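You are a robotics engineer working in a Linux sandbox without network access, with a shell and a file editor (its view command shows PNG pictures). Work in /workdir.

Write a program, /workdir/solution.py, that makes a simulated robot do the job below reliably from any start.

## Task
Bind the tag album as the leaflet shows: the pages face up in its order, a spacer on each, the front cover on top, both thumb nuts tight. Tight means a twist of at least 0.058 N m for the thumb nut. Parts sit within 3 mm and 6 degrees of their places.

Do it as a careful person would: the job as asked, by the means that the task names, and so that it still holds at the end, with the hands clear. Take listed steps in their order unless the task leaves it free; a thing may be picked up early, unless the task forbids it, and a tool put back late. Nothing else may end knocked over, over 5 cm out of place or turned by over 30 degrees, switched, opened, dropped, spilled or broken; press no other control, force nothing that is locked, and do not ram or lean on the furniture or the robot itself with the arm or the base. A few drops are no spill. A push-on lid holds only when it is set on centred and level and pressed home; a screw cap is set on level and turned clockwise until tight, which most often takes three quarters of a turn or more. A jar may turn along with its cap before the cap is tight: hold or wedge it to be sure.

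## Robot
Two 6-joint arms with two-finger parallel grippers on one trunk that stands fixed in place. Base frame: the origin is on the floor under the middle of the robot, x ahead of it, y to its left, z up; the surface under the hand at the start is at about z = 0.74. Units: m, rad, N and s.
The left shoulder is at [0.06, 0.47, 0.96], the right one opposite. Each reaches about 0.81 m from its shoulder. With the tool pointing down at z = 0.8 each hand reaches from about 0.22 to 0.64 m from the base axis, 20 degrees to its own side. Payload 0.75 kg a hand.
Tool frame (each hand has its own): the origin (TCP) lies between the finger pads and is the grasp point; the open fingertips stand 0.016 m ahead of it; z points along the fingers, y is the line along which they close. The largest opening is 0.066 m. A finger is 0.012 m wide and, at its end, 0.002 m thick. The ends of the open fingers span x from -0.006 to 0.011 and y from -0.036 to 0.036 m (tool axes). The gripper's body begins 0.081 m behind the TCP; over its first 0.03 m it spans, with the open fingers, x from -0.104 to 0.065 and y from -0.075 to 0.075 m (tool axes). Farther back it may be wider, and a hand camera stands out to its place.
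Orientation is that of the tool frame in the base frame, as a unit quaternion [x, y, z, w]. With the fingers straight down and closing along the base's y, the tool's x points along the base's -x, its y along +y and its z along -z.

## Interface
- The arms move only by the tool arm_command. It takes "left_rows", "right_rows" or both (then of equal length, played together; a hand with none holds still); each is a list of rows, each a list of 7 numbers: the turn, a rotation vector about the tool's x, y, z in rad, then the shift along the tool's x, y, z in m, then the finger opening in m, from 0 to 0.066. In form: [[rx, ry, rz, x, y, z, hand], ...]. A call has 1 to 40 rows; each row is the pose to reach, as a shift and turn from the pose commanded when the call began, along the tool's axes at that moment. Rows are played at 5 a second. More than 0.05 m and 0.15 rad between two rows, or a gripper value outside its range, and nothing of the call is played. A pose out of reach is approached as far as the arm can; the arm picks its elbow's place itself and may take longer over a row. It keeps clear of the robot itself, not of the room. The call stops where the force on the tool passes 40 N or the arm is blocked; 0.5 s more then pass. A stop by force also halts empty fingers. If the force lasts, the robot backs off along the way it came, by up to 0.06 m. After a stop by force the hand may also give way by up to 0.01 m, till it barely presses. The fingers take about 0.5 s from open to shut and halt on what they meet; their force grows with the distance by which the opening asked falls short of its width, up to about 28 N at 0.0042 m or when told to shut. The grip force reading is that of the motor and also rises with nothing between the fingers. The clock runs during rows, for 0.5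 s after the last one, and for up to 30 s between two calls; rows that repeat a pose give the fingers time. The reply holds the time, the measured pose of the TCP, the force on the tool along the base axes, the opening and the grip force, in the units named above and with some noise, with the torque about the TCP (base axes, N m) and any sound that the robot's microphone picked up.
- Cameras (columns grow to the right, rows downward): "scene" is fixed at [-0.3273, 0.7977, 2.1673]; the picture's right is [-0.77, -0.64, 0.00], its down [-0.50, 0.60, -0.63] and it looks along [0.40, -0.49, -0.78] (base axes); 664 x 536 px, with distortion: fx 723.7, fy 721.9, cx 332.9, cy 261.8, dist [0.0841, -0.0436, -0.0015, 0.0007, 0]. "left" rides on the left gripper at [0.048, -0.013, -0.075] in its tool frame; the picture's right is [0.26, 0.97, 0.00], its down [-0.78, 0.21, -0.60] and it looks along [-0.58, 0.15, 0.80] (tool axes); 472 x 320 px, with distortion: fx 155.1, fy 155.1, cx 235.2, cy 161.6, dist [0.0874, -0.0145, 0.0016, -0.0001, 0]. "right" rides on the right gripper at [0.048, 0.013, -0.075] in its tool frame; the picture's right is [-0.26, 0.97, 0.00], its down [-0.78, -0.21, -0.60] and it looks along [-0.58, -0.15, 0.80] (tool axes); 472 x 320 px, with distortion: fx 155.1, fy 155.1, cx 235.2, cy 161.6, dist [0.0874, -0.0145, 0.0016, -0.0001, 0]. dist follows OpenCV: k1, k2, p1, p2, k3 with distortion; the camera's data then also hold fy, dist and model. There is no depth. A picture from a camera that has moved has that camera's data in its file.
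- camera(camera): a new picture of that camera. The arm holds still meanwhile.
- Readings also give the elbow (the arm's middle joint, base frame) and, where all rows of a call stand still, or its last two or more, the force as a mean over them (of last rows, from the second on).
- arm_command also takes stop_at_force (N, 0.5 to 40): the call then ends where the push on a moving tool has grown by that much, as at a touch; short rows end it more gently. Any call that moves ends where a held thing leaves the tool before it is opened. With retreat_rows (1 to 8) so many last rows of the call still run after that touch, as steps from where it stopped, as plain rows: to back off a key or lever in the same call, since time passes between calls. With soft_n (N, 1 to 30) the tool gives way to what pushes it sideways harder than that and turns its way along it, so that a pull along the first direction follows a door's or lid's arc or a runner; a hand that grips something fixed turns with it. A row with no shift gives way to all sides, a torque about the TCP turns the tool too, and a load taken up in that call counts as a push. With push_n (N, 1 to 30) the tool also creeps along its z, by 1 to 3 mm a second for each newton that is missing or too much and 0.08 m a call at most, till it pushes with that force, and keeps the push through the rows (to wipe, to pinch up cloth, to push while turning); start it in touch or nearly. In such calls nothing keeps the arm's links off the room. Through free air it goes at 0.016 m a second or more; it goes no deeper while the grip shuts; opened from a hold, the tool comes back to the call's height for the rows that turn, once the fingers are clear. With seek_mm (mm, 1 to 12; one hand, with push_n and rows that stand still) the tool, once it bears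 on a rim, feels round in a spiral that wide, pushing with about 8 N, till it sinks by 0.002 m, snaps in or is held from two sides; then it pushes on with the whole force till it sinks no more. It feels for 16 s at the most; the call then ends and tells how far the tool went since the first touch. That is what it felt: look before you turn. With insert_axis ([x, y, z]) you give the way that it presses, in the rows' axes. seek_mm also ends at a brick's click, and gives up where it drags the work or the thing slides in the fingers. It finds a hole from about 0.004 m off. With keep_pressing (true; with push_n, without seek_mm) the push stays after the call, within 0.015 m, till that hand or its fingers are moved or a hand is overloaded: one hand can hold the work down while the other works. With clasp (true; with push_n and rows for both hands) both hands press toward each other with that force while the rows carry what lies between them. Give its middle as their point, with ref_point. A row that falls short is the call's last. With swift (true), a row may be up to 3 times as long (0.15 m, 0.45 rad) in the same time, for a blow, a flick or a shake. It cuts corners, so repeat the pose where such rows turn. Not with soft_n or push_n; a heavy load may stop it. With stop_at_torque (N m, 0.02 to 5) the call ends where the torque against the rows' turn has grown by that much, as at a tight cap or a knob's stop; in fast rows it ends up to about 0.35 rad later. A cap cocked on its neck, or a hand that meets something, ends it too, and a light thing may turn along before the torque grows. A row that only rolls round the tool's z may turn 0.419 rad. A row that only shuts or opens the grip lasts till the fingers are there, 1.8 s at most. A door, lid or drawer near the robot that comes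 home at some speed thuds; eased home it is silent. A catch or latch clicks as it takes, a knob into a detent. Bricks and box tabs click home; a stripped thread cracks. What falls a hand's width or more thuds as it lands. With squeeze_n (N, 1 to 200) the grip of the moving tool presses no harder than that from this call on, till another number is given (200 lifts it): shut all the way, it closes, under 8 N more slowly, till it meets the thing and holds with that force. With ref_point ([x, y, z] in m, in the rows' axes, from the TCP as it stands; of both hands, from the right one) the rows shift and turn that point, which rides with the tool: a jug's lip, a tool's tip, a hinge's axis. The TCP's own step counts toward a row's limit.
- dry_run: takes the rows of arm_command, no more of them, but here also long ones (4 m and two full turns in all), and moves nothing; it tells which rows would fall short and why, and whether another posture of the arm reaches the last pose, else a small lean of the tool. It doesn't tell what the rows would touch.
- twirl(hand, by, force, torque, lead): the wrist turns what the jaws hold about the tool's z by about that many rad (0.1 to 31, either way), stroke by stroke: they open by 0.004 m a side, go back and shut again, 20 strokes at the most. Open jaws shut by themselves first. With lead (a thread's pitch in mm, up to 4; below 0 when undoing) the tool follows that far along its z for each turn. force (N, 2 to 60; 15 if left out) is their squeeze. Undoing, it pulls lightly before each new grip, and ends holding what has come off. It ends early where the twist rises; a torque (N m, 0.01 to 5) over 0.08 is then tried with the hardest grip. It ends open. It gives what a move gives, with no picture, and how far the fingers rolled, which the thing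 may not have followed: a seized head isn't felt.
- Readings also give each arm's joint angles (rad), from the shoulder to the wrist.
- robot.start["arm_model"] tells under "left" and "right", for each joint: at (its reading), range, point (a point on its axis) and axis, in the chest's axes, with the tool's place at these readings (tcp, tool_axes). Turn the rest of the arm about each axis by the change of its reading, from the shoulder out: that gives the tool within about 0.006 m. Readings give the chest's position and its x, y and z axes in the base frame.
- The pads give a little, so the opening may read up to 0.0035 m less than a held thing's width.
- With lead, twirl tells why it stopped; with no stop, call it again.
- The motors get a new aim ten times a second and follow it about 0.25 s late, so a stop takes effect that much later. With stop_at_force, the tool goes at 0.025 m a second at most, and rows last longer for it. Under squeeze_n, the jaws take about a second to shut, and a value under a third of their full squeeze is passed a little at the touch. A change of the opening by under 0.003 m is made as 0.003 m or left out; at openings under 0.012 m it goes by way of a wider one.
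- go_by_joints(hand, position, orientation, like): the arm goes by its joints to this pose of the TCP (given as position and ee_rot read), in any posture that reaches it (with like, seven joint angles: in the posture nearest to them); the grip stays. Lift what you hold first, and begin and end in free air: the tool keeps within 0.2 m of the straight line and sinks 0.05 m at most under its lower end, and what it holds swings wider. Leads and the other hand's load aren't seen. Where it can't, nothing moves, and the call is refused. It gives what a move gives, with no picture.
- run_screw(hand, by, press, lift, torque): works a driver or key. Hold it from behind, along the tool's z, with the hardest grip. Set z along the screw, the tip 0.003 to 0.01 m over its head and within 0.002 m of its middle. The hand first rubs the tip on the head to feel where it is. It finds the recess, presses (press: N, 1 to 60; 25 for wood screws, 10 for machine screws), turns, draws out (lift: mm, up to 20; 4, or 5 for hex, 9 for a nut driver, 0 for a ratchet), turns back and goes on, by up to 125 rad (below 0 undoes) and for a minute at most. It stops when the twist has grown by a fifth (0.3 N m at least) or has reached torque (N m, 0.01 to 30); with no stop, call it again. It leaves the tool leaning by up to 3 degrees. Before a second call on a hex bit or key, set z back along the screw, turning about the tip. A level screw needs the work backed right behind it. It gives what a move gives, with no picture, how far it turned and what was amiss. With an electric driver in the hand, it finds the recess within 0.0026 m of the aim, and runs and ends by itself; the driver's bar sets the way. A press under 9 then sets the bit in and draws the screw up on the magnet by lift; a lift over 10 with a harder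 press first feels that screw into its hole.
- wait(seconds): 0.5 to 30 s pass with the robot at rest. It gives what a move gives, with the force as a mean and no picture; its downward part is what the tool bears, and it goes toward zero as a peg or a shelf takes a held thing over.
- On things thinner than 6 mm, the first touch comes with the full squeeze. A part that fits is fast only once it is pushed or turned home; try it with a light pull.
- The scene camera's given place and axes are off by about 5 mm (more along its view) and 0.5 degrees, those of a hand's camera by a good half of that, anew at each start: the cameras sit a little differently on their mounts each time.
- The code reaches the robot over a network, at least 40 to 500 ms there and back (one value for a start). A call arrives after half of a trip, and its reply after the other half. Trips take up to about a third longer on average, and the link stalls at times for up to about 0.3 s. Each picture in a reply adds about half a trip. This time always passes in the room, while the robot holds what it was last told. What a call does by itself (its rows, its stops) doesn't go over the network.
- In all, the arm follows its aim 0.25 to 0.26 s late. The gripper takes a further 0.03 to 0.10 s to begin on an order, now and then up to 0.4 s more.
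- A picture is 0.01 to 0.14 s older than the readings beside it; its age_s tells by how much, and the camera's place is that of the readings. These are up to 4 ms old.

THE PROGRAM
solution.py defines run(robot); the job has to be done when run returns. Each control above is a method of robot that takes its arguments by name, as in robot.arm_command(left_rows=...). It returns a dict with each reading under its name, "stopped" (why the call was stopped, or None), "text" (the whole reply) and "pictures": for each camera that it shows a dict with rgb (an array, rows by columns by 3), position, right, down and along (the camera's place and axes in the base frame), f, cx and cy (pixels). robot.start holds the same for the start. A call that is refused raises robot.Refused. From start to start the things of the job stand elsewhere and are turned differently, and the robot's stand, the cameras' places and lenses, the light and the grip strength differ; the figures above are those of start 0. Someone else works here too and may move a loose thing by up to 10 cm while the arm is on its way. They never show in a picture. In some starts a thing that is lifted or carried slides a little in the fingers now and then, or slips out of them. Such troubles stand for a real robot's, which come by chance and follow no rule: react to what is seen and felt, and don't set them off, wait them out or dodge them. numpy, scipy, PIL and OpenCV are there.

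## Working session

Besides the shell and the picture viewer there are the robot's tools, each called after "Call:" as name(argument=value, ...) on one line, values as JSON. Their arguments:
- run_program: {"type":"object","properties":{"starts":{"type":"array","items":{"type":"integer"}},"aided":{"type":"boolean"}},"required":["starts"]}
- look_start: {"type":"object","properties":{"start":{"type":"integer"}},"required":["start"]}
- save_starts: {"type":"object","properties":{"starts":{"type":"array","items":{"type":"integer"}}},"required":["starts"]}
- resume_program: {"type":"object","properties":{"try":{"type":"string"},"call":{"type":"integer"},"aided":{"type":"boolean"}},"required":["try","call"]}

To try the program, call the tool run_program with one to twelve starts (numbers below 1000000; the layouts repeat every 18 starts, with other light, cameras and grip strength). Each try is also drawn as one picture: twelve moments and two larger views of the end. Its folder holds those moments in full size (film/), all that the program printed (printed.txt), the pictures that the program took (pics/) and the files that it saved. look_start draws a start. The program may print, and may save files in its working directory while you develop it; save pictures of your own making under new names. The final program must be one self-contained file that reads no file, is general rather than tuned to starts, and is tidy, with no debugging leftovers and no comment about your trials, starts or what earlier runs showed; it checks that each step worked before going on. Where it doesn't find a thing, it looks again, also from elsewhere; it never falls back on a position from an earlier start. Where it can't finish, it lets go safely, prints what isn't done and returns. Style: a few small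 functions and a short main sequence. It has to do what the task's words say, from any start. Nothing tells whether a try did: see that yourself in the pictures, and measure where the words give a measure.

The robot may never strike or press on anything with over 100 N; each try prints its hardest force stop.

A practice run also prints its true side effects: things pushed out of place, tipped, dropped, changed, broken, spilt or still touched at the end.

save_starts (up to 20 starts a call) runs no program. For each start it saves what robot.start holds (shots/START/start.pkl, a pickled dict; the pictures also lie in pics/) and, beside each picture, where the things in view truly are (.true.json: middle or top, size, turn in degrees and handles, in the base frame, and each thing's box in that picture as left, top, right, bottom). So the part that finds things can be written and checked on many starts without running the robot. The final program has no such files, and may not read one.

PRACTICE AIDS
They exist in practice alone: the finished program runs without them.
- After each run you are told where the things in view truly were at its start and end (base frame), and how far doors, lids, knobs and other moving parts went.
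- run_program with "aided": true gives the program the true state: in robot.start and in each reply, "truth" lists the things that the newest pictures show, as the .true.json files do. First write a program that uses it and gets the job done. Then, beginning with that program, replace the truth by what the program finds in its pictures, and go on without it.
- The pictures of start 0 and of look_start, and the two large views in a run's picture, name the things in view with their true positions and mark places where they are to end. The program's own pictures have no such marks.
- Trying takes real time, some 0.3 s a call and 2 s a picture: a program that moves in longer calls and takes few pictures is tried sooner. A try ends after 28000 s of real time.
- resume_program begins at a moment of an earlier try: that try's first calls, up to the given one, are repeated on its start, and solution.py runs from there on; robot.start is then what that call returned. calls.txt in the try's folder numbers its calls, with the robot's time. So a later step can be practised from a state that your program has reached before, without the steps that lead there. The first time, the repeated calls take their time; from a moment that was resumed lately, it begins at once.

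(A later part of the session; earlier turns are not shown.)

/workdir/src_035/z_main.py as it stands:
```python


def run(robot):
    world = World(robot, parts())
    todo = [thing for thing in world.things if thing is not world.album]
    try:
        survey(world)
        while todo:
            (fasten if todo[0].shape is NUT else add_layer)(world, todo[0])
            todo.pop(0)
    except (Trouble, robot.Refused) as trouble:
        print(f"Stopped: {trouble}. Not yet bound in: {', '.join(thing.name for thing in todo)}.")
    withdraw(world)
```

```bash
cd /workdir; cat src/g_grasp.py 
```

```text
# ---------------------------------------------------------------- taking and setting down

ASIDE = 0.018
AROUND = np.arange(12) * np.pi / 6


def hold_at(x, z, yaw=0.0, lean=0.0, y=0.0, pad=0.003):
    """A tool pose in a part's frame, with the middle of the fingertips at (x, y, z)."""
    return flat(x, y, z, yaw) @ pose(turn=(0, lean, 0)) @ DOWN @ pose((-pad, 0, -0.0157 - 0.005 * abs(np.sin(lean))))


def grasps(world, thing, final):
    """Tool poses in the thing's frame with the widths they close on, best first. Final ones serve to thread it."""
    shape = thing.shape
    for lean in sorted(np.arange(-4, 5) * 0.15, key=lambda lean: abs(lean - 0.35 * (final and shape is SPACER))):
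        if shape is BACK:
            low = max(0.027, world.stack[-1].height + 0.003)
            yield from ((hold_at(0, low, yaw, lean), 0.039) for yaw in (np.pi, 0) if len(world.bare) == 2)
            yield from ((hold_at(0, low, yaw, lean, y), 0.005) for yaw in AROUND for y in world.bare)
            yield from ((hold_at(0, low, yaw, lean), 0.052) for yaw in (np.pi, 0) if not world.bare)
        elif shape is NUT and not (final and lean):
            yield from ((hold_at(0, -0.0105, yaw, lean, pad=0), 0.018) for yaw in AROUND)
        elif shape is SPACER:
            yield from ((hold_at(0, -0.0062, yaw, lean), 0.058) for yaw in (0, np.pi) if -0.2 - 0.3 * (not final) < lean < 0.5)
            yield from ((hold_at(0, -0.0062, yaw, lean), 0.018) for yaw in (np.pi / 2, -np.pi / 2) if not final)
        elif shape is not NUT:
            yield hold_at(0.025, -0.0035 - shape.thick, 0, lean), 0.058
            yield from [] if final else [(hold_at(0.055, -0.0035 - shape.thick, np.pi, lean), 0.058)]


def aside(tool, distance=ASIDE):
    """Shifts a tool pose far enough for its camera to see what lay under the held thing."""
    return pose(-distance * np.r_[tool[:2, 0], 0] / norm(tool[:2, 0])) @ tool


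def reaches(arm, tool, heights=(0, 0.06)):
    return all(arm.plan(up(height) @ tool, 0.2) is not None for height in heights)


def obstacles(world, thing):
    """The corners of all things but this one, the album taken as high as its posts."""
    bodies = [carry(other.pose, other.shape.body) for other in world.loose() if other is not thing]
    if thing is not world.album and world.album.pose is not None:
        bodies.append(carry(world.album.pose, BOOK))
    return bodies


def apart(points, bodies, gap):
    """Whether points stay that far from all bodies in plan, or that far above them."""
    return all((np.maximum((np.c_[points[:, :2], np.ones(len(points))] @ ConvexHull(body[:, :2]).equations.T).max(1),
                           points[:, 2] - body[:, 2].max()) > gap).all() for body in bodies)


def room_for(tool, width, bodies):
    return apart(carry(tool, np.concatenate([PALM, *fingers(min(OPEN, width + 0.02))])), bodies, 0.003)


def holds(world, thing, start, final):
    """The hands, grasps and widths with which a thing can be taken up from a pose."""
    arms, bodies = sorted(world.arms, key=lambda arm: norm(arm.points[1] - start[:3, 3])), obstacles(world, thing)
    for grasp, width in grasps(world, thing, final):
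        for arm in [world.worker] if final and thing.shape is NUT else arms:
            if reaches(arm, start @ grasp) and room_for(start @ grasp, width, bodies):
                yield arm, grasp, width


def way(world, thing, options, goal, final):
    """The first of these holds that brings a thing to a goal, with the turn by which it may end otherwise."""
    for arm, grasp, width in options:
        turns = [0, np.pi][:1 + (thing.shape is SPACER)]
        for turn in AROUND[:1 if final else None] - heading(grasp @ DOWN) if thing.shape is NUT else turns:
            end = goal @ flat(yaw=turn) @ grasp
            if reaches(arm, end) and (reaches(arm, aside(end)) if final else room_for(end, width, obstacles(world, thing))):
                return arm, grasp, width, flat(yaw=turn)
    return None


def route(world, thing, goal, final):
    """A way to the goal, or else a way to a free spot on the table from which there is one, and that spot."""
    direct = way(world, thing, holds(world, thing, thing.pose, final), goal, final)
    if direct:
        return *direct, None
    options = list(holds(world, thing, thing.pose, False))
    yaws = [0] if thing.shape is NUT else AROUND + heading(thing.pose) % AROUND[1] - np.pi
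    for spot in islice(spots(world, thing, yaws, (0.42, 0.1 * np.sign(thing.pose[1, 3]), 0)), 500 * bool(options)):
        first = way(world, thing, options, spot, False)
        if first and way(world, thing, holds(world, thing, spot, final), goal, final):
            return *first, spot
    raise Trouble(f"the {thing.name} lies out of reach")


def spots(world, thing, yaws, near):
    """Free places for a thing on the table between the boards, the nearest first."""
    bodies, corners = world.boards + obstacles(world, thing), thing.shape.body
    outline = np.linspace(corners, np.roll(corners, len(corners) // 2, 0), 5).reshape(-1, 3)
    grid = product(np.arange(0.22, 0.56, 0.01), np.arange(-0.2, 0.2, 0.01), yaws)
    for x, y, yaw in sorted(grid, key=lambda place: norm(np.subtract(place, near) * (1, 1, 0.05))):
        spot = flat(x, y, TABLE + thing.shape.thick, yaw)
        own = carry(spot, outline)
        if own[:, 0].min() > world.edge and apart(own * (1, 1, 0), bodies, 0.036):
            yield spot


def look(world, arm, thing):
    view = world.view(arm)
    if thing is world.album:
        return world.see_album(arm, view)
    found = world.see(arm, view, thing); dbg(thing.name, world, view)
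    if found:
        see_others(world, arm, view, thing)
    return found


def in_hand(arm, view, thing):
    """Measures anew how a held thing lies in the fingers, and tells whether it is there."""
    held, round_ = arm.held(), thing.shape is NUT
    slipped = lambda d: pose(TIPS) @ nudge(d) @ pose(-TIPS) @ held
    link = slope(lambda d: twist(inv(held) @ slipped(d)), 6)[1]
    doubt = link @ np.diag([0.0008, 0.001, 0.003, 0.02, 0.02 if round_ else 0.1, 0.02]) ** 2 @ link.T
    slips = [(0, 0), (0.004, 0), (-0.004, 0)] + [(0, pitch) for pitch in (0.15, -0.15, 0.3, -0.3) if not round_]
    guesses = (inv(arm.mount()) @ slipped(np.array([0, 0, z, 0, pitch, 0])) for z, pitch in slips)
    starts = (T @ shift for T in guesses for shift in (flat(), match([(view, T)], thing.shape, thing.colour, 0.012, 0.06)[0]))
    found, support = view.best_fit(chain([arm.gripped], starts), thing.shape, thing.colour, doubt)
    note('in hand', thing.name, support, None if found is None else twist(inv(arm.gripped) @ found) * 1e3); dbg('held', None, view)
    if support > 0.55:
        arm.load = found
        view.screen(carry(found, thing.shape.body))
    return support > 0.55


def close_in(world, arm, thing, grasp, heights=(0.06, 0.03, 0.013), within=0.002):
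    """Brings the open fingers to a grasp in steps, looking at each. Tells whether the thing is between them."""
    for height in heights:
        for _ in range(4):
            if arm.eased(up(height) @ thing.where() @ grasp) is None:
                return False
            arm.move(up(height) @ thing.where() @ grasp)
            if not look(world, arm, thing):
                return False
            if norm(arm.miss(thing.where(), inv(grasp))[:2]) < 0.002 + 0.1 * height:
                break
    arm.glide(thing.where(), inv(grasp), -0.6 * MM, within)
    return look(world, arm, thing) and norm(arm.miss(thing.where(), inv(grasp))[:3]) < 0.005


def take(world, arm, thing, grasp, width):
    """Grips a thing and lifts it. Tells whether it is in the hand."""
    make_way(world, arm)
    arm.grip = min(OPEN, width + 0.02)
    if not close_in(world, arm, thing, grasp):
        return False
    note('take', thing.name, arm.side, twist(inv(thing.pose @ grasp) @ arm.hand()) * 1e3)
    arm.fingers_to(0.0, 12 if thing.shape in (PAGE, FRONT) else 25)
    arm.load = arm.gripped = arm.before() @ thing.pose
    arm.taken = thing, thing.pose
    note('width', arm.width * 1e3)
    if abs(arm.width - width) < 0.005:
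        arm.move(up(0.055) @ arm.hand(), pace=0.01)
        if arm.holding() and in_hand(arm, world.view(arm), thing):
            world.place(thing, None)
            return True
        if arm.holding():
            arm.move(thing.pose @ grasp, pace=0.01)
    let_go(arm, width + 0.02)
    return False


def let_go(arm, opening=OPEN):
    arm.fingers_to(min(opening, OPEN))
    arm.load = None
    arm.move(up(0.06) @ arm.hand(), pace=0.01)


def set_down(world, arm, thing, spot):
    """Sets a held thing down. If it has left the hand on the way, it is to be sought anew."""
    rise(arm, 0.815)
    if arm.holding():
        arm.move(up(max(0.02, 0.81 - spot[2, 3])) @ spot @ inv(arm.held()))
    if arm.holding():
        in_hand(arm, world.view(arm), thing)
        arm.move(up(0.012) @ spot @ inv(arm.held()))
        arm.glide(spot, arm.held(), 0)
    note('set down', thing.name, arm.holding())
    world.place(thing, spot if arm.holding() else None)
    let_go(arm, arm.width + 0.02)


def fetch(world, thing, goal, final):
    """Gets a thing into a hand that reaches the goal with it, if need be by way of a free spot on the table."""
    for _ in range(8):
        if thing.pose is None:
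            find(world, thing)
        arm, grasp, width, turn, spot = route(world, thing, goal, final)
        note('plan', thing.name, arm.side, width, twist(grasp @ DOWN)[3:], spot is not None and twist(spot))
        if not take(world, arm, thing, grasp, width):
            find(world, thing)
        elif spot is None:
            return arm, turn
        else:
            set_down(world, arm, thing, spot @ turn)
    raise Trouble(f"the {thing.name} cannot be picked up")
```

```bash
cd /workdir; cat src/h_bind.py src/m_dbg.py src/z_main.py; cat ev.sh tv.sh
```

```text
# ---------------------------------------------------------------- binding

FENCE = hold_at(0.125, -0.003, -0.5, 0.42, -0.009)
STROKE = np.pi / 2
LEANS = (0, 0.15, 0.3)


def on_nut(y, turn):
    """Tool pose round a nut, turned from the middle of a stroke, where the fingers stand clear of the other post."""
    return hold_at(0, 0.043, turn - np.pi / 2, y=y, pad=MM)


def handy(world, T, lean):
    """Whether the helper has the album's free end and the worker its spine, both leaning by that much."""
    jobs = [(world.helper, FENCE), (world.helper, hold_at(0, 0.003, 0, lean))]
    jobs += [(world.worker, hold_at(0.025 + ASIDE, 0.003, 0, -lean))]
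    jobs += [(world.worker, tool) for y in (-0.02, 0.02) for tool in (hold_at(0, 0.04, 0, y=y), on_nut(y, 0))]
    return heading(T) > 0 and all(reaches(arm, T @ tool) for arm, tool in jobs)


def roomy(world, T):
    """Whether the fingers that will steady an album at this pose stand clear of the boards."""
    tips = np.concatenate([finger[:4] for finger in fingers(OPEN)])
    return apart(carry(T @ FENCE, tips) * (1, 1, 0), world.boards, 0.022)


def work_site(world):
    """The handy place that the album is most easily brought to."""
    for lean in LEANS:
        for spot in islice(spots(world, world.album, np.arange(0.7, 1.8, 0.2), (0.3, -0.02, 1.5)), 100):
            if roomy(world, spot) and all(handy(world, pose((0.005, y, 0)) @ spot, lean) for y in (-0.005, 0.005)):
                return spot
    raise Trouble("there is no room to work on the album")


def lay_out(world, leans=LEANS):
    """Brings the album to where both hands can work on it, unless they can with one of these leans."""
    album = world.album
    for _ in range(5):
        if album.pose is None:
            find(world, album)
        if any(handy(world, album.pose, lean) for lean in leans):
            return
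        site = work_site(world)
        note('site', twist(site))
        arm, _ = fetch(world, album, site, False)
        set_down(world, arm, album, site)
        leans = LEANS
        if album.pose is not None and not look(world, arm, album):
            find(world, album)
    raise Trouble("the album cannot be brought within reach")


def aim_at_posts(world, arm, thing, seat):
    """Holds a thing beside the posts and measures both in one picture. Tells whether both are there."""
    seen = True
    for _ in range(5):
        before, wide = world.album.pose, 1 if seen else 2
        aim = aside(before @ up(0.008 * wide) @ seat @ inv(arm.held()), ASIDE * wide)
        if arm.eased(aim) is None:
            return False
        if norm(arm.hand()[:2, 3] - aim[:2, 3]) > 0.03:
            arm.move(up(0.015) @ aim)
        arm.move(aim, pace=0.01)
        view = world.view(arm)
        if not in_hand(arm, view, thing):
            return False
        seen = world.see_album(arm, view, 0.012 * wide)
        note('album moved', seen, twist(inv(before) @ world.album.pose) * 1e3)
        settled = norm(twist(inv(aim) @ arm.hand())[:3]) + norm(twist(inv(before) @ world.album.pose)[:3]) < 0.006
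        if seen and settled and wide == 1 or not seen and wide == 2:
            break
    return seen


def lower(world, arm, thing, goal):
    """Takes a held part from above the posts' tips down to its rest. Tells whether it got there."""
    top, doubt = world.stack[-1], 0.0025 if thing.shape in (SPACER, NUT) else 0.0012
    tips = -carry(inv(arm.held()), TIPS)[2] - thing.shape.thick
    gap = POST - top.height - max(0.5 * MM, tips + 0.002 - SPACER.thick * (top.shape is SPACER))
    gap = 0.0065 if thing.shape is NUT else gap
    arm.move(up(0.01) @ goal @ inv(arm.held()), pace=0.01)
    for depth in np.unique(np.minimum(gap, (0.003, 0.008, 0.017))):
        held = arm.held()
        arm.glide(goal, held, depth, 1.1 * MM)
        if not in_hand(arm, world.view(arm), thing):
            return False
        note('depth', depth * 1e3, arm.miss(goal, arm.held()) * 1e3, twist(inv(held) @ arm.held()) * 1e3)
        if arm.miss(goal, arm.held())[2] > doubt - depth or norm(twist(inv(held) @ arm.held())[3:]) > 0.4:
            return False
    for depth in np.linspace(depth, gap, 1 + int(np.ceil((gap - depth) / 0.016)))[1:]:
        arm.move(up(-depth) @ goal @ inv(arm.held()), pace=0.004)
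    note('low', gap * 1e3, arm.miss(goal, arm.held()) * 1e3)
    return arm.miss(goal, arm.held())[2] < 0.005 - gap


def thread(world, arm, thing, seat):
    """Puts a held part over the posts and lowers it. Tells whether it is on them."""
    for _ in range(8):
        if not aim_at_posts(world, arm, thing, seat):
            return False
        goal = world.album.pose @ seat
        if lower(world, arm, thing, goal):
            return True
        arm.move(up(0.012 - arm.miss(goal, arm.held())[2]) @ arm.hand(), pace=0.004)
    return False


def put_on(world, thing, y, height):
    """Fetches a part and leaves it on the posts. If that fails, it goes back and the album is sought anew."""
    for _ in range(5):
        arm, turn = fetch(world, thing, world.album.pose @ pose((0, y, height)), True)
        if thread(world, arm, thing, pose((0, y, POST + thing.shape.thick)) @ turn):
            let_go(arm, 0.027 if thing.shape is NUT else OPEN)
            return arm
        note('NOT THREADED', thing.name)
        set_down(world, arm, *arm.taken)
        find(world, world.album)
        lay_out(world)
    raise Trouble(f"the {thing.name} does not go on")


def inspect(world, arm):
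    """Looks at the album from where the hand is, and if need be from over its spine. Tells whether it is as expected."""
    for x, z in ((None, None), (0.03, 0.1), (0.05, 0.075)):
        tool = arm.hand() if x is None else world.album.pose @ hold_at(x, z)
        if arm.plan(tool) is not None:
            arm.move(tool)
            if look(world, arm, world.album):
                return True
    return False


def add_layer(world, thing):
    album = world.album
    for _ in range(3):
        lay_out(world)
        height = world.stack[-1].height + thing.shape.thick
        arm = put_on(world, thing, 0, height)
        thing.base, thing.height = album, height
        world.stack.append(thing)
        if inspect(world, arm):
            return
        note('NOT SEATED', thing.name)
        thing.base, thing.height = world.stack.pop(), 0.0
    raise Trouble(f"the {thing.name} does not lie on the stack")


# ---------------------------------------------------------------- the nuts

TIGHT = 0.08  # the 0.058 N m asked for and a margin


def fence(world, arm):
    """Stands a finger on the table beside the album's free end, so that the album cannot turn along with a nut."""
    album = world.album
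    make_way(world, arm)
    arm.grip = OPEN
    arm.move(album.pose @ hold_at(0.075, 0.075, -0.5, 0.25))
    if not look(world, arm, album):
        return False
    for height in (0.06, 0.014):
        arm.move(up(height) @ album.pose @ FENCE)
    arm.glide(album.pose, inv(FENCE), MM)
    arm.relax()
    note('fence', arm.miss(album.pose, inv(FENCE)) * 1e3)
    return arm.miss(album.pose, inv(FENCE))[2] < BOARD - TABLE + 0.004


def roll(arm, angle, step, shift=(0, 0, 0), pause=0, **options):
    angles = np.r_[np.zeros(pause), np.linspace(0, angle, 2 + int(abs(angle) / step))]
    return arm.command([(0, 0, a, *shift) for a in angles], **options)


def on_flats(arm):
    return 0.0145 < arm.width < 0.02


def resists(arm, angle):
    """Turns the nut between the fingers. Tells whether its twist, counted from standstill, stops them."""
    stopped = roll(arm, angle, 0.14, pause=3, stop_at_torque=TIGHT)
    return "torque" in (stopped or "") and on_flats(arm)


def screw_down(world, y, stroke):
    """Turns a nut stroke by stroke. Gives the number of strokes if it has become tight."""
    arm, start = world.worker, world.album.pose @ on_nut(y, stroke / 2)
    for count in range(1, 45):
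        back = twist(inv(arm.hand()) @ start)
        roll(arm, back[5], 0.4, 0.4 * back[:3])
        arm.fingers_to(0.0, 200)
        note('stroke', count, back[:3] * 1e3, arm.width * 1e3)
        if count == 1 and MM < arm.width < 0.007:
            world.bare.insert(0, y)
        tight = on_flats(arm) and resists(arm, stroke) and resists(arm, 0.3)
        lost = not on_flats(arm)
        arm.fingers_to(0.027); probe(arm, count, tight or lost or stroke < 1)
        if tight or lost:
            return None if lost else count
    return None


def tighten(world, y, stroke):
    """One hand keeps the album from turning while the other screws down the nut on a post."""
    album, helper, worker, count = world.album, world.helper, world.worker, None
    if not inspect(world, worker):
        find(world, album)
        lay_out(world)
    if fence(world, helper):
        worker.grip = 0.027
        if close_in(world, worker, album, on_nut(y, -stroke / 2), (0.06, 0.022)):
            worker.relax()
            count = screw_down(world, y, stroke)
        rise(worker, 0.86)
        helper.move(pose(carry(flat(yaw=heading(album.pose)), np.array([0.02, -0.008, 0.02]))) @ helper.hand())
    park(helper)
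    note('tighten', y, count)
    return count


def fasten(world, nut):
    y = world.bare[0]
    for _ in range(5):
        if y in world.bare:
            put_on(world, nut, y, POST + 0.007)
            world.bare.remove(y)
        if tighten(world, y, STROKE):
            return
    raise Trouble("a thumb nut is not tight")


def even_up(world):
    """Each nut presses the stack away from under the other, so they take turns till one is tight at once."""
    y = -0.017
    for _ in range(8):
        count = tighten(world, y, STROKE / 2)
        if count == 1:
            return
        y = -y if count else y
    raise Trouble("the thumb nuts do not stay tight")


def withdraw(world):
    """Puts back whatever is still held and takes both hands clear."""
    for arm in world.arms:
        with suppress(Trouble, world.robot.Refused):
            if arm.load is not None:
                set_down(world, arm, *arm.taken)
            arm.fingers_to(OPEN)
            park(arm)


TRACE = []
def note(*a):
    f = lambda x: round(float(x), 2) if isinstance(x, (float, np.floating)) else np.round(x, 2 if np.abs(x).max() < 3.2 else 1).tolist() if isinstance(x, np.ndarray) else x
    TRACE.append(' '.join(str(f(x)) for x in a))
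def dbg(tag, world, view):
    if world is not None:
        l = world.last
        note('  see', tag, np.array(world.score), l and l[0] and l[0][3], l and l[0] and twist(inv(l[1]) @ l[0][0]) * 1e3)
    FITS.append((tag, view.shot['rgb'], getattr(view, 'last', None), len(TRACE)))
FITS = []
def probe(arm, k, force):
    if k % 6 == 1 or force:
        T = arm.robot.camera(camera=arm.side).get('truth') or []
        T = [t for t in T if abs(t['centre'][1]) < 0.13 and t['centre'][2] > 0.765]; b = [t for t in T if 'cover' in t['name'] and 'board' not in t['name']]
        if b: note('   PROBE', k, 'alb', b[0]['centre'][:2], b[0]['yaw'], [(t['centre'], (t['yaw'] - b[0]['yaw']) % 360) for t in T if 'nut' in t['name']])


def run(robot):
    world = World(robot, parts())
    try:
        survey(world)
        lay_out(world, LEANS[:1])
        for thing in world.things[1:]:
            (fasten if thing.shape is NUT else add_layer)(world, thing)
        even_up(world)
    except (Trouble, robot.Refused) as trouble:
        missing = [thing.name for thing in world.things if thing not in world.stack and thing.shape is not NUT]
        print(f"Stopped: {trouble}. Not done: {', '.join(missing + ['tightening the thumb nuts'])}.")
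    withdraw(world)
#!/bin/sh
# ev.sh RUN: notable events only
grep -nE "plan|NOT|find|STOPPED|SNAP|capped|proof|fence|set down|Trouble|site" runs/$1/trace.txt | sed 's/, /,/g; s/stopped in row//; s/; the commanded.*//; s/ clock.*//' | cut -c1-110 | tr '\n' '|' | sed 's/plan //g; s/ False|/|/g'; echo
#!/bin/sh
# tv.sh RUN FROM TO [all]: compact trace
python3 - "$@" <<'P'
import sys,re
run,lo,hi=sys.argv[1],int(sys.argv[2]),int(sys.argv[3]); al=len(sys.argv)>4
L=open(f'/workdir/runs/{run}/trace.txt').read().split('\n')
if lo<0: lo+=len(L)
g=''
for i,l in enumerate(L,1):
    if not lo<=i<=hi: continue
    l=re.sub(r'(\d\.\d)\d+(?=[,\]])',r'\1',l.replace(', ',',')) if 'TRUTH' not in l and 'site' not in l and 'plan' not in l else l.replace(', ',',')
    if 'glide' in l: g+=' '+l[10:].rsplit(',',1)[0]; continue
    if g: print('   g',g); g=''
    if l.startswith('  see') and not al: continue
    print(i,l[:190])
P
```

Call:
run_program(starts=[5,6,9,12,13,15,16,3,4,7,11,14], aided=true)

```text
start 5: the program ran to its end; ended at 1781 s after 997 calls; force stops 0; side effects: none; picture: runs/043_start5/film.png
truly, at the start (base frame, m): back cover middle [0.51, -0.022, 0.767], turned 19.0 degrees; album page middle [0.61, 0.304, 0.76], turned -91.0 degrees; spine spacer middle [0.407, 0.178, 0.758], turned -91.0 degrees; album page middle [0.375, -0.33, 0.76], turned -90.0 degrees; spine spacer middle [0.507, 0.176, 0.758], turned -91.0 degrees; album page middle [0.41, 0.308, 0.76], turned -91.0 degrees; spine spacer middle [0.607, 0.174, 0.758], turned -91.0 degrees; album page middle [0.475, -0.33, 0.76], turned -90.0 degrees; spine spacer middle [0.375, -0.2, 0.758], turned -90.0 degrees; album page middle [0.51, 0.306, 0.76], turned -91.0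 degrees; spine spacer middle [0.475, -0.2, 0.758], turned -90.0 degrees; front cover middle [0.575, -0.33, 0.757], turned -90.0 degrees; thumb nut middle [0.55, -0.205, 0.755], turned 90.0 degrees; thumb nut middle [0.602, -0.205, 0.755], turned 90.0 degrees; cover board middle [0.475, -0.295, 0.748], turned -90.0 degrees; page board middle [0.509, 0.271, 0.748], turned -91.0 degrees
truly, at the end (base frame, m): back cover middle [0.374, 0.045, 0.767], turned 63.0 degrees; album page middle [0.373, 0.045, 0.746], turned 65.0 degrees; album page middle [0.372, 0.046, 0.754], turned 65.0 degrees; album page middle [0.372, 0.046, 0.761], turned 65.0 degrees; spine spacer middle [0.348, -0.005, 0.777], turned -116.0 degrees; album page middle [0.372, 0.046, 0.769], turned 64.0 degrees; album page middle [0.372, 0.046, 0.776], turned 64.0 degrees; spine spacer middle [0.348, -0.006, 0.755], turned 65.0 degrees; front cover middle [0.373, 0.046, 0.781], turned 64.0 degrees; thumb nut middle [0.333, 0.001, 0.79], turned 62.0 degrees; thumb nut middle [0.363, -0.014, 0.79], turned -102.0 degrees; cover board middle [0.475, -0.295, 0.748], turned -90.0 degrees; page board middle [0.509, 0.271, 0.748], turned -91.0 degrees; tea towel middle [0.676, 0.517, 0.761], its own corners [[0.557, 0.588, 0.747], [0.557, 0.432, 0.759], [0.793, 0.446, 0.747], [0.793, 0.587, 0.747]], 32% lying open; linen tray middle [0.675, 0.515, 0.76], turned -90.0 degrees
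DONE
cpu 63

start 6: the program ran to its end; ended at 1724 s after 904 calls; force stops 0; side effects: none; picture: runs/043_start6/film.png
truly, at the start (base frame, m): back cover middle [0.512, -0.055, 0.767], turned -58.0 degrees; album page middle [0.6, 0.259, 0.76], turned -86.0 degrees; spine spacer middle [0.409, 0.116, 0.758], turned -86.0 degrees; album page middle [0.375, -0.377, 0.76], turned -89.0 degrees; spine spacer middle [0.509, 0.123, 0.758], turned -86.0 degrees; album page middle [0.4, 0.245, 0.76], turned -86.0 degrees; spine spacer middle [0.608, 0.129, 0.758], turned -86.0 degrees; album page middle [0.475, -0.376, 0.76], turned -89.0 degrees; spine spacer middle [0.373, -0.247, 0.758], turned -89.0 degrees; album page middle [0.5, 0.252, 0.76], turned -86.0 degrees; spine spacer middle [0.473, -0.246, 0.758], turned -89.0 degrees; front cover middle [0.575, -0.375, 0.757], turned -89.0 degrees; thumb nut middle [0.548, -0.251, 0.755], turned 91.0 degrees; thumb nut middle [0.607, -0.27, 0.755], turned -147.0 degrees; cover board middle [0.474, -0.341, 0.748], turned -89.0 degrees; page board middle [0.502, 0.217, 0.748], turned -86.0 degrees
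truly, at the end (base frame, m): back cover middle [0.372, 0.003, 0.767], turned 81.0 degrees; album page middle [0.372, 0.002, 0.746], turned 81.0 degrees; spine spacer middle [0.362, -0.053, 0.748], turned -99.0 degrees; album page middle [0.371, 0.003, 0.754], turned 82.0 degrees; spine spacer middle [0.362, -0.053, 0.763], turned -98.0 degrees; album page middle [0.37, 0.004, 0.761], turned 82.0 degrees; album page middle [0.369, 0.004, 0.769], turned 82.0 degrees; spine spacer middle [0.362, -0.053, 0.77], turned 82.0 degrees; album page middle [0.37, 0.004, 0.776], turned 82.0 degrees; spine spacer middle [0.363, -0.053, 0.755], turned 82.0 degrees; front cover middle [0.37, 0.004, 0.782], turned 82.0 degrees; thumb nut middle [0.379, -0.056, 0.79], turned 161.0 degrees; thumb nut middle [0.607, -0.27, 0.755], turned -147.0 degrees; cover board middle [0.474, -0.341, 0.748], turned -89.0 degrees; page board middle [0.503, 0.218, 0.748], turned -86.0 degrees; tea towel middle [0.676, 0.467, 0.761], its own corners [[0.557, 0.538, 0.747], [0.557, 0.382, 0.759], [0.793, 0.396, 0.747], [0.793, 0.537, 0.747]], 32% lying open
 File "/workdir/lib.py", line 960, in fetch
    raise Trouble(f"the {thing.name} cannot be picked up")
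lib.Trouble: the thumb nut cannot be picked up

cpu 77

start 9: the program ran to its end; ended at 503 s after 291 calls; force stops 0; side effects: none; picture: runs/043_start9/film.png
truly, at the start (base frame, m): back cover middle [0.423, -0.061, 0.767], turned -99.0 degrees; album page middle [0.507, 0.239, 0.76], turned -91.0 degrees; spine spacer middle [0.304, 0.113, 0.758], turned -91.0 degrees; album page middle [0.3, -0.385, 0.76], turned -87.0 degrees; spine spacer middle [0.404, 0.111, 0.758], turned -91.0 degrees; album page middle [0.307, 0.243, 0.76], turned -91.0 degrees; spine spacer middle [0.504, 0.109, 0.758], turned -91.0 degrees; album page middle [0.4, -0.38, 0.76], turned -87.0 degrees; spine spacer middle [0.293, -0.256, 0.758], turned -87.0 degrees; album page middle [0.407, 0.241, 0.76], turned -91.0 degrees; spine spacer middle [0.393, -0.25, 0.758], turned -87.0 degrees; front cover middle [0.499, -0.375, 0.757], turned -87.0 degrees; thumb nut middle [0.468, -0.251, 0.755], turned 93.0 degrees; thumb nut middle [0.52, -0.249, 0.755], turned 93.0 degrees; cover board middle [0.398, -0.345, 0.748], turned -87.0 degrees; leaflet middle [0.712, -0.142, 0.873], turned -82.0 degrees
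truly, at the end (base frame, m): back cover middle [0.209, 0.061, 0.767], turned 97.0 degrees; album page middle [0.508, 0.239, 0.76], turned -91.0 degrees; spine spacer middle [0.304, 0.113, 0.758], turned -91.0 degrees; album page middle [0.3, -0.385, 0.76], turned -87.0 degrees; spine spacer middle [0.404, 0.111, 0.758], turned -91.0 degrees; album page middle [0.307, 0.243, 0.76], turned -91.0 degrees; spine spacer middle [0.504, 0.109, 0.758], turned -91.0 degrees; album page middle [0.4, -0.38, 0.76], turned -87.0 degrees; spine spacer middle [0.293, -0.256, 0.758], turned -87.0 degrees; album page middle [0.407, 0.241, 0.76], turned -91.0 degrees; spine spacer middle [0.393, -0.25, 0.758], turned -87.0 degrees; front cover middle [0.499, -0.375, 0.757], turned -87.0 degrees; thumb nut middle [0.468, -0.251, 0.755], turned 93.0 degrees; thumb nut middle [0.52, -0.249, 0.755], turned 93.0 degrees; cover board middle [0.398, -0.345, 0.748], turned -87.0 degrees; page board middle [0.406, 0.206, 0.748], turned -91.0 degrees
e "/workdir/lib.py", line 735, in find
    raise Trouble(f"the {thing.name} is nowhere to be seen")
lib.Trouble: the back cover is nowhere to be seen

cpu 54

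start 12: the program ran to its end; ended at 2095 s after 948 calls; force stops 0; side effects: none; picture: runs/043_start12/film.png
truly, at the start (base frame, m): back cover middle [0.403, 0.025, 0.767], turned -22.0 degrees; album page middle [0.541, 0.34, 0.76], turned -95.0 degrees; spine spacer middle [0.331, 0.228, 0.758], turned -95.0 degrees; album page middle [0.344, -0.274, 0.76], turned -94.0 degrees; spine spacer middle [0.431, 0.219, 0.758], turned -95.0 degrees; album page middle [0.342, 0.357, 0.76], turned -95.0 degrees; spine spacer middle [0.53, 0.211, 0.758], turned -95.0 degrees; album page middle [0.443, -0.28, 0.76], turned -94.0 degrees; spine spacer middle [0.352, -0.144, 0.758], turned -94.0 degrees; album page middle [0.442, 0.349, 0.76], turned -95.0 degrees; spine spacer middle [0.451, -0.15, 0.758], turned -94.0 degrees; front cover middle [0.543, -0.286, 0.757], turned -94.0 degrees; thumb nut middle [0.526, -0.16, 0.755], turned 86.0 degrees; thumb nut middle [0.593, -0.144, 0.755], turned -90.0 degrees; page board middle [0.439, 0.314, 0.748], turned -95.0 degrees; cover board middle [0.445, -0.245, 0.748], turned -94.0 degrees
truly, at the end (base frame, m): back cover middle [0.331, 0.042, 0.767], turned 80.0 degrees; album page middle [0.329, 0.043, 0.746], turned 82.0 degrees; album page middle [0.33, 0.043, 0.754], turned 81.0 degrees; album page middle [0.33, 0.043, 0.761], turned 80.0 degrees; album page middle [0.33, 0.043, 0.769], turned 80.0 degrees; album page middle [0.33, 0.043, 0.776], turned 80.0 degrees; front cover middle [0.329, 0.043, 0.782], turned 81.0 degrees; thumb nut middle [0.338, -0.017, 0.79], turned 140.0 degrees; thumb nut middle [0.623, -0.145, 0.747], turned 168.0 degrees; page board middle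 [0.439, 0.314, 0.748], turned -95.0 degrees; cover board middle [0.445, -0.245, 0.748], turned -94.0 degrees; tea towel middle [0.626, 0.567, 0.761], its own corners [[0.507, 0.638, 0.747], [0.507, 0.482, 0.759], [0.743, 0.496, 0.747], [0.743, 0.637, 0.747]], 32% lying open; linen tray middle [0.625, 0.565, 0.76], turned -90.0 degrees
le "/workdir/lib.py", line 735, in find
    raise Trouble(f"the {thing.name} is nowhere to be seen")
lib.Trouble: the thumb nut is nowhere to be seen

cpu 73

start 13: the program ran to its end; ended at 1891 s after 928 calls; force stops 0; side effects: none; picture: runs/043_start13/film.png
truly, at the start (base frame, m): back cover middle [0.488, -0.025, 0.767], turned 173.0 degrees; album page middle [0.526, 0.291, 0.76], turned -91.0 degrees; spine spacer middle [0.323, 0.166, 0.758], turned -91.0 degrees; album page middle [0.325, -0.33, 0.76], turned -90.0 degrees; spine spacer middle [0.423, 0.163, 0.758], turned -91.0 degrees; album page middle [0.326, 0.296, 0.76], turned -91.0 degrees; spine spacer middle [0.523, 0.161, 0.758], turned -91.0 degrees; album page middle [0.425, -0.33, 0.76], turned -90.0 degrees; spine spacer middle [0.325, -0.2, 0.758], turned -90.0 degrees; album page middle [0.426, 0.293, 0.76], turned -91.0 degrees; spine spacer middle [0.425, -0.2, 0.758], turned -90.0 degrees; front cover middle [0.525, -0.33, 0.757], turned -90.0 degrees; thumb nut middle [0.516, -0.191, 0.755], turned 89.0 degrees; thumb nut middle [0.552, -0.205, 0.755], turned 90.0 degrees; cover board middle [0.425, -0.295, 0.748], turned -90.0 degrees; page board middle [0.425, 0.258, 0.748], turned -91.0 degrees
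truly, at the end (base frame, m): album page middle [0.31, 0.033, 0.746], turned 78.0 degrees; album page middle [0.309, 0.034, 0.754], turned 78.0 degrees; album page middle [0.309, 0.034, 0.761], turned 78.0 degrees; album page middle [0.309, 0.034, 0.769], turned 78.0 degrees; album page middle [0.309, 0.034, 0.776], turned 78.0 degrees; front cover middle [0.31, 0.033, 0.781], turned 78.0 degrees; thumb nut middle [0.281, -0.018, 0.79], turned 115.0 degrees; thumb nut middle [0.315, -0.025, 0.79], turned 86.0 degrees; cover board middle [0.425, -0.295, 0.748], turned -90.0 degrees; page board middle [0.425, 0.258, 0.748], turned -91.0 degrees; tea towel middle [0.626, 0.517, 0.761], its own corners [[0.507, 0.588, 0.747], [0.507, 0.432, 0.759], [0.743, 0.446, 0.747], [0.743, 0.587, 0.747]], 32% lying open; linen tray middle [0.625, 0.515, 0.76], turned -90.0 degrees
DONE
cpu 58

start 15: the program ran to its end; ended at 1939 s after 1008 calls; force stops 0; side effects: none; picture: runs/043_start15/film.png
truly, at the start (base frame, m): back cover middle [0.533, -0.037, 0.767], turned 54.0 degrees; album page middle [0.598, 0.273, 0.76], turned -99.0 degrees; spine spacer middle [0.38, 0.175, 0.758], turned -99.0 degrees; album page middle [0.375, -0.33, 0.76], turned -90.0 degrees; spine spacer middle [0.479, 0.16, 0.758], turned -99.0 degrees; album page middle [0.4, 0.303, 0.76], turned -99.0 degrees; spine spacer middle [0.578, 0.144, 0.758], turned -99.0 degrees; album page middle [0.475, -0.33, 0.76], turned -90.0 degrees; spine spacer middle [0.375, -0.2, 0.758], turned -90.0 degrees; album page middle [0.499, 0.288, 0.76], turned -99.0 degrees; spine spacer middle [0.475, -0.2, 0.758], turned -90.0 degrees; front cover middle [0.575, -0.33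, 0.757], turned -90.0 degrees; thumb nut middle [0.55, -0.205, 0.755], turned 90.0 degrees; thumb nut middle [0.602, -0.205, 0.755], turned 90.0 degrees; cover board middle [0.475, -0.295, 0.748], turned -90.0 degrees; page board middle [0.493, 0.254, 0.748], turned -99.0 degrees
truly, at the end (base frame, m): back cover middle [0.369, 0.044, 0.767], turned 75.0 degrees; album page middle [0.369, 0.043, 0.746], turned 75.0 degrees; album page middle [0.368, 0.044, 0.754], turned 75.0 degrees; album page middle [0.368, 0.044, 0.761], turned 75.0 degrees; album page middle [0.369, 0.044, 0.769], turned 75.0 degrees; front cover middle [0.368, 0.045, 0.782], turned 75.0 degrees; thumb nut middle [0.371, -0.016, 0.79], turned 88.0 degrees; thumb nut middle [0.338, -0.007, 0.79], turned 119.0 degrees; cover board middle [0.475, -0.295, 0.748], turned -90.0 degrees; page board middle [0.494, 0.254, 0.748], turned -99.0 degrees; tea towel middle [0.676, 0.517, 0.761], its own corners [[0.557, 0.588, 0.747], [0.557, 0.432, 0.759], [0.793, 0.446, 0.747], [0.793, 0.587, 0.747]], 32% lying open; linen tray middle [0.675, 0.515, 0.76], turned -90.0 degrees
DONE
cpu 65

start 16: the program ran to its end; ended at 1882 s after 1053 calls; force stops 0; side effects: none; picture: runs/043_start16/film.png
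truly, at the start (base frame, m): back cover middle [0.504, 0.061, 0.767], turned 65.0 degrees; album page middle [0.573, 0.338, 0.76], turned -87.0 degrees; spine spacer middle [0.381, 0.197, 0.758], turned -87.0 degrees; album page middle [0.388, -0.274, 0.76], turned -93.0 degrees; spine spacer middle [0.481, 0.202, 0.758], turned -87.0 degrees; album page middle [0.374, 0.326, 0.76], turned -87.0 degrees; spine spacer middle [0.581, 0.208, 0.758], turned -87.0 degrees; album page middle [0.488, -0.279, 0.76], turned -93.0 degrees; spine spacer middle [0.395, -0.144, 0.758], turned -93.0 degrees; album page middle [0.474, 0.332, 0.76], turned -87.0 degrees; spine spacer middle [0.495, -0.149, 0.758], turned -93.0 degrees; front cover middle [0.588, -0.284, 0.757], turned -93.0 degrees; thumb nut middle [0.559, -0.147, 0.755], turned -122.0 degrees; thumb nut middle [0.602, -0.167, 0.755], turned -33.0 degrees; cover board middle [0.49, -0.244, 0.748], turned -93.0 degrees; page board middle [0.476, 0.297, 0.748], turned -87.0 degrees
truly, at the end (base frame, m): back cover middle [0.369, 0.047, 0.767], turned 72.0 degrees; album page middle [0.368, 0.047, 0.746], turned 73.0 degrees; album page middle [0.368, 0.048, 0.754], turned 73.0 degrees; album page middle [0.366, 0.048, 0.761], turned 75.0 degrees; album page middle [0.367, 0.048, 0.769], turned 73.0 degrees; album page middle [0.368, 0.048, 0.776], turned 73.0 degrees; front cover middle [0.367, 0.048, 0.782], turned 73.0 degrees; thumb nut middle [0.367, -0.012, 0.79], turned -122.0 degrees; thumb nut middle [0.335, -0.002, 0.79], turned 7.0 degrees; page board middle [0.476, 0.297, 0.748], turned -87.0 degrees; cover board middle [0.49, -0.244, 0.748], turned -93.0 degrees; tea towel middle [0.675,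 0.567, 0.761], its own corners [[0.557, 0.638, 0.747], [0.557, 0.482, 0.759], [0.793, 0.496, 0.747], [0.792, 0.637, 0.747]], 32% lying open; linen tray middle [0.675, 0.565, 0.76], turned -90.0 degrees
DONE
cpu 64

start 3: the program ran to its end; ended at 2141 s after 1125 calls; force stops 0; side effects: none; picture: runs/043_start3/film.png
truly, at the start (base frame, m): back cover middle [0.43, 0.043, 0.767], turned -86.0 degrees; album page middle [0.511, 0.348, 0.76], turned -87.0 degrees; spine spacer middle [0.319, 0.207, 0.758], turned -87.0 degrees; album page middle [0.325, -0.28, 0.76], turned -90.0 degrees; spine spacer middle [0.419, 0.212, 0.758], turned -87.0 degrees; album page middle [0.312, 0.337, 0.76], turned -87.0 degrees; spine spacer middle [0.519, 0.218, 0.758], turned -87.0 degrees; album page middle [0.425, -0.28, 0.76], turned -90.0 degrees; spine spacer middle [0.325, -0.15, 0.758], turned -90.0 degrees; album page middle [0.412, 0.342, 0.76], turned -87.0 degrees; spine spacer middle [0.425, -0.15, 0.758], turned -90.0 degrees; front cover middle [0.525, -0.28, 0.757], turned -90.0 degrees; thumb nut middle [0.5, -0.155, 0.755], turned 90.0 degrees; thumb nut middle [0.551, -0.17, 0.755], turned -83.0 degrees; page board middle [0.414, 0.307, 0.748], turned -87.0 degrees; cover board middle [0.425, -0.245, 0.748], turned -90.0 degrees
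truly, at the end (base frame, m): album page middle [0.315, 0.024, 0.746], turned 72.0 degrees; album page middle [0.314, 0.025, 0.754], turned 73.0 degrees; album page middle [0.314, 0.024, 0.761], turned 73.0 degrees; album page middle [0.314, 0.024, 0.769], turned 73.0 degrees; album page middle [0.314, 0.024, 0.776], turned 73.0 degrees; front cover middle [0.314, 0.024, 0.781], turned 72.0 degrees; thumb nut middle [0.281, -0.024, 0.79], turned -24.0 degrees; thumb nut middle [0.313, -0.035, 0.79], turned -85.0 degrees; page board middle [0.414, 0.307, 0.748], turned -87.0 degrees; cover board middle [0.425, -0.245, 0.748], turned -90.0 degrees; tea towel middle [0.626, 0.567, 0.761], its own corners [[0.507, 0.638, 0.747], [0.507, 0.482, 0.759], [0.743, 0.496, 0.747], [0.743, 0.637, 0.747]], 32% lying open; linen tray middle [0.625, 0.565, 0.76], turned -90.0 degrees
DONE
cpu 61

start 4: the program ran to its end; ended at 1782 s after 1040 calls; force stops 0; side effects: none; picture: runs/043_start4/film.png
truly, at the start (base frame, m): back cover middle [0.362, -0.002, 0.767], turned -89.0 degrees; album page middle [0.49, 0.298, 0.76], turned -90.0 degrees; spine spacer middle [0.29, 0.168, 0.758], turned -90.0 degrees; album page middle [0.298, -0.337, 0.76], turned -86.0 degrees; spine spacer middle [0.39, 0.168, 0.758], turned -90.0 degrees; album page middle [0.29, 0.298, 0.76], turned -90.0 degrees; spine spacer middle [0.49, 0.168, 0.758], turned -90.0 degrees; album page middle [0.398, -0.33, 0.76], turned -86.0 degrees; spine spacer middle [0.289, -0.208, 0.758], turned -86.0 degrees; album page middle [0.39, 0.298, 0.76], turned -90.0 degrees; spine spacer middle [0.388, -0.2, 0.758], turned -86.0 degrees; front cover middle [0.498, -0.322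, 0.757], turned -86.0 degrees; thumb nut middle [0.479, -0.187, 0.755], turned -111.0 degrees; thumb nut middle [0.515, -0.196, 0.755], turned 94.0 degrees; page board middle [0.39, 0.263, 0.748], turned -90.0 degrees; cover board middle [0.395, -0.295, 0.748], turned -86.0 degrees
truly, at the end (base frame, m): back cover middle [0.31, 0.045, 0.767], turned 75.0 degrees; album page middle [0.309, 0.045, 0.746], turned 75.0 degrees; spine spacer middle [0.295, -0.01, 0.755], turned -104.0 degrees; album page middle [0.309, 0.045, 0.754], turned 76.0 degrees; spine spacer middle [0.295, -0.01, 0.763], turned -104.0 degrees; album page middle [0.309, 0.045, 0.761], turned 76.0 degrees; spine spacer middle [0.294, -0.009, 0.778], turned -105.0 degrees; album page middle [0.309, 0.045, 0.769], turned 76.0 degrees; spine spacer middle [0.294, -0.01, 0.77], turned -105.0 degrees; album page middle [0.309, 0.045, 0.776], turned 75.0 degrees; spine spacer middle [0.295, -0.01, 0.748], turned 75.0 degrees; front cover middle [0.31, 0.046, 0.781], turned 75.0 degrees; thumb nut middle [0.311, -0.014, 0.79], turned -135.0 degrees; thumb nut middle [0.279, -0.005, 0.79], turned 135.0 degrees; cover board middle [0.395, -0.295, 0.748], turned -86.0 degrees; page board middle [0.39, 0.263, 0.748], turned -90.0 degrees
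DONE
cpu 59

start 7: the program ran to its end; ended at 2151 s after 1037 calls; force stops 0; side effects: none; picture: runs/043_start7/film.png
truly, at the start (base frame, m): back cover middle [0.452, 0.043, 0.767], turned -121.0 degrees; album page middle [0.531, 0.348, 0.76], turned -78.0 degrees; spine spacer middle [0.361, 0.18, 0.758], turned -78.0 degrees; album page middle [0.326, -0.269, 0.76], turned -93.0 degrees; spine spacer middle [0.459, 0.2, 0.758], turned -78.0 degrees; album page middle [0.335, 0.307, 0.76], turned -78.0 degrees; spine spacer middle [0.557, 0.22, 0.758], turned -78.0 degrees; album page middle [0.426, -0.274, 0.76], turned -93.0 degrees; spine spacer middle [0.332, -0.139, 0.758], turned -93.0 degrees; album page middle [0.433, 0.327, 0.76], turned -78.0 degrees; spine spacer middle [0.432, -0.144, 0.758], turned -93.0 degrees; front cover middle [0.526, -0.278, 0.757], turned -93.0 degrees; thumb nut middle [0.521, -0.151, 0.755], turned 151.0 degrees; thumb nut middle [0.558, -0.155, 0.755], turned 87.0 degrees; page board middle [0.44, 0.293, 0.748], turned -78.0 degrees; cover board middle [0.427, -0.239, 0.748], turned -93.0 degrees
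truly, at the end (base frame, m): back cover middle [0.324, 0.039, 0.767], turned 79.0 degrees; album page middle [0.325, 0.038, 0.746], turned 78.0 degrees; album page middle [0.324, 0.038, 0.754], turned 79.0 degrees; album page middle [0.324, 0.038, 0.761], turned 79.0 degrees; album page middle [0.324, 0.039, 0.769], turned 79.0 degrees; album page middle [0.324, 0.039, 0.776], turned 78.0 degrees; front cover middle [0.324, 0.039, 0.781], turned 78.0 degrees; thumb nut middle [0.33, -0.02, 0.79], turned 104.0 degrees; thumb nut middle [0.296, -0.014, 0.79], turned 61.0 degrees; page board middle [0.44, 0.293, 0.748], turned -78.0 degrees; cover board middle [0.427, -0.239, 0.748], turned -93.0 degrees; tea towel middle [0.626, 0.567, 0.761], its own corners [[0.507, 0.638, 0.747], [0.507, 0.482, 0.759], [0.743, 0.496, 0.747], [0.743, 0.637, 0.747]], 32% lying open; linen tray middle [0.625, 0.565, 0.76], turned -90.0 degrees; leaflet middle [0.728, 0.105, 0.873], turned -91.0 degrees
DONE
cpu 67

start 11: the program ran to its end; ended at 1859 s after 995 calls; force stops 0; side effects: none; picture: runs/043_start11/film.png
truly, at the start (base frame, m): back cover middle [0.383, 0.011, 0.767], turned -100.0 degrees; album page middle [0.491, 0.297, 0.76], turned -87.0 degrees; spine spacer middle [0.297, 0.158, 0.758], turned -87.0 degrees; album page middle [0.28, -0.321, 0.76], turned -90.0 degrees; spine spacer middle [0.397, 0.162, 0.758], turned -87.0 degrees; album page middle [0.291, 0.287, 0.76], turned -87.0 degrees; spine spacer middle [0.497, 0.167, 0.758], turned -87.0 degrees; album page middle [0.38, -0.321, 0.76], turned -90.0 degrees; spine spacer middle [0.281, -0.191, 0.758], turned -90.0 degrees; album page middle [0.391, 0.292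, 0.76], turned -87.0 degrees; spine spacer middle [0.381, -0.191, 0.758], turned -90.0 degrees; front cover middle [0.48, -0.322, 0.757], turned -90.0 degrees; thumb nut middle [0.456, -0.197, 0.755], turned 90.0 degrees; thumb nut middle [0.511, -0.187, 0.755], turned -141.0 degrees; page board middle [0.392, 0.257, 0.748], turned -87.0 degrees; cover board middle [0.381, -0.286, 0.748], turned -90.0 degrees
truly, at the end (base frame, m): back cover middle [0.315, 0.025, 0.767], turned 69.0 degrees; album page middle [0.315, 0.026, 0.746], turned 70.0 degrees; spine spacer middle [0.295, -0.028, 0.748], turned -110.0 degrees; album page middle [0.315, 0.026, 0.754], turned 70.0 degrees; spine spacer middle [0.295, -0.027, 0.77], turned -111.0 degrees; album page middle [0.314, 0.026, 0.761], turned 70.0 degrees; spine spacer middle [0.295, -0.027, 0.755], turned -110.0 degrees; album page middle [0.315, 0.026, 0.769], turned 70.0 degrees; spine spacer middle [0.295, -0.027, 0.777], turned -111.0 degrees; album page middle [0.315, 0.026, 0.776], turned 69.0 degrees; spine spacer middle [0.296, -0.028, 0.763], turned 70.0 degrees; front cover middle [0.314, 0.026, 0.781], turned 70.0 degrees; thumb nut middle [0.279, -0.022, 0.79], turned -28.0 degrees; thumb nut middle [0.311, -0.034, 0.79], turned 166.0 degrees; cover board middle [0.381, -0.286, 0.748], turned -90.0 degrees; page board middle [0.392, 0.257, 0.748], turned -87.0 degrees
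DONE
cpu 64

start 14: the program ran to its end; ended at 1725 s after 992 calls; force stops 0; side effects: none; picture: runs/043_start14/film.png
truly, at the start (base frame, m): back cover middle [0.486, 0.064, 0.767], turned -108.0 degrees; album page middle [0.528, 0.343, 0.76], turned -87.0 degrees; spine spacer middle [0.336, 0.202, 0.758], turned -87.0 degrees; album page middle [0.345, -0.283, 0.76], turned -84.0 degrees; spine spacer middle [0.436, 0.208, 0.758], turned -87.0 degrees; album page middle [0.329, 0.332, 0.76], turned -87.0 degrees; spine spacer middle [0.536, 0.214, 0.758], turned -87.0 degrees; album page middle [0.445, -0.273, 0.76], turned -84.0 degrees; spine spacer middle [0.332, -0.154, 0.758], turned -84.0 degrees; album page middle [0.429, 0.338, 0.76], turned -87.0 degrees; spine spacer middle [0.431, -0.143, 0.758], turned -84.0 degrees; front cover middle [0.544, -0.262, 0.757], turned -84.0 degrees; thumb nut middle [0.527, -0.15, 0.755], turned -73.0 degrees; thumb nut middle [0.558, -0.135, 0.755], turned 96.0 degrees; page board middle [0.431, 0.303, 0.748], turned -87.0 degrees; cover board middle [0.441, -0.238, 0.748], turned -84.0 degrees
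truly, at the end (base frame, m): back cover middle [0.324, 0.041, 0.767], turned 79.0 degrees; album page middle [0.324, 0.04, 0.746], turned 80.0 degrees; album page middle [0.322, 0.041, 0.754], turned 81.0 degrees; spine spacer middle [0.313, -0.015, 0.755], turned -101.0 degrees; album page middle [0.323, 0.041, 0.761], turned 80.0 degrees; spine spacer middle [0.313, -0.015, 0.763], turned -100.0 degrees; album page middle [0.323, 0.041, 0.769], turned 81.0 degrees; spine spacer middle [0.313, -0.015, 0.77], turned 81.0 degrees; album page middle [0.322, 0.041, 0.776], turned 81.0 degrees; spine spacer middle [0.313, -0.015, 0.778], turned 80.0 degrees; front cover middle [0.322, 0.041, 0.782], turned 81.0 degrees; thumb nut middle [0.33, -0.018, 0.79], turned -55.0 degrees; thumb nut middle [0.297, -0.012, 0.79], turned 157.0 degrees; page board middle [0.431, 0.303, 0.748], turned -87.0 degrees; cover board middle [0.441, -0.238, 0.748], turned -84.0 degrees; tea towel middle [0.626, 0.567, 0.761], its own corners [[0.507, 0.638, 0.747], [0.507, 0.482, 0.759], [0.743, 0.496, 0.747], [0.743, 0.637, 0.747]], 32% lying open
DONE
cpu 63
```

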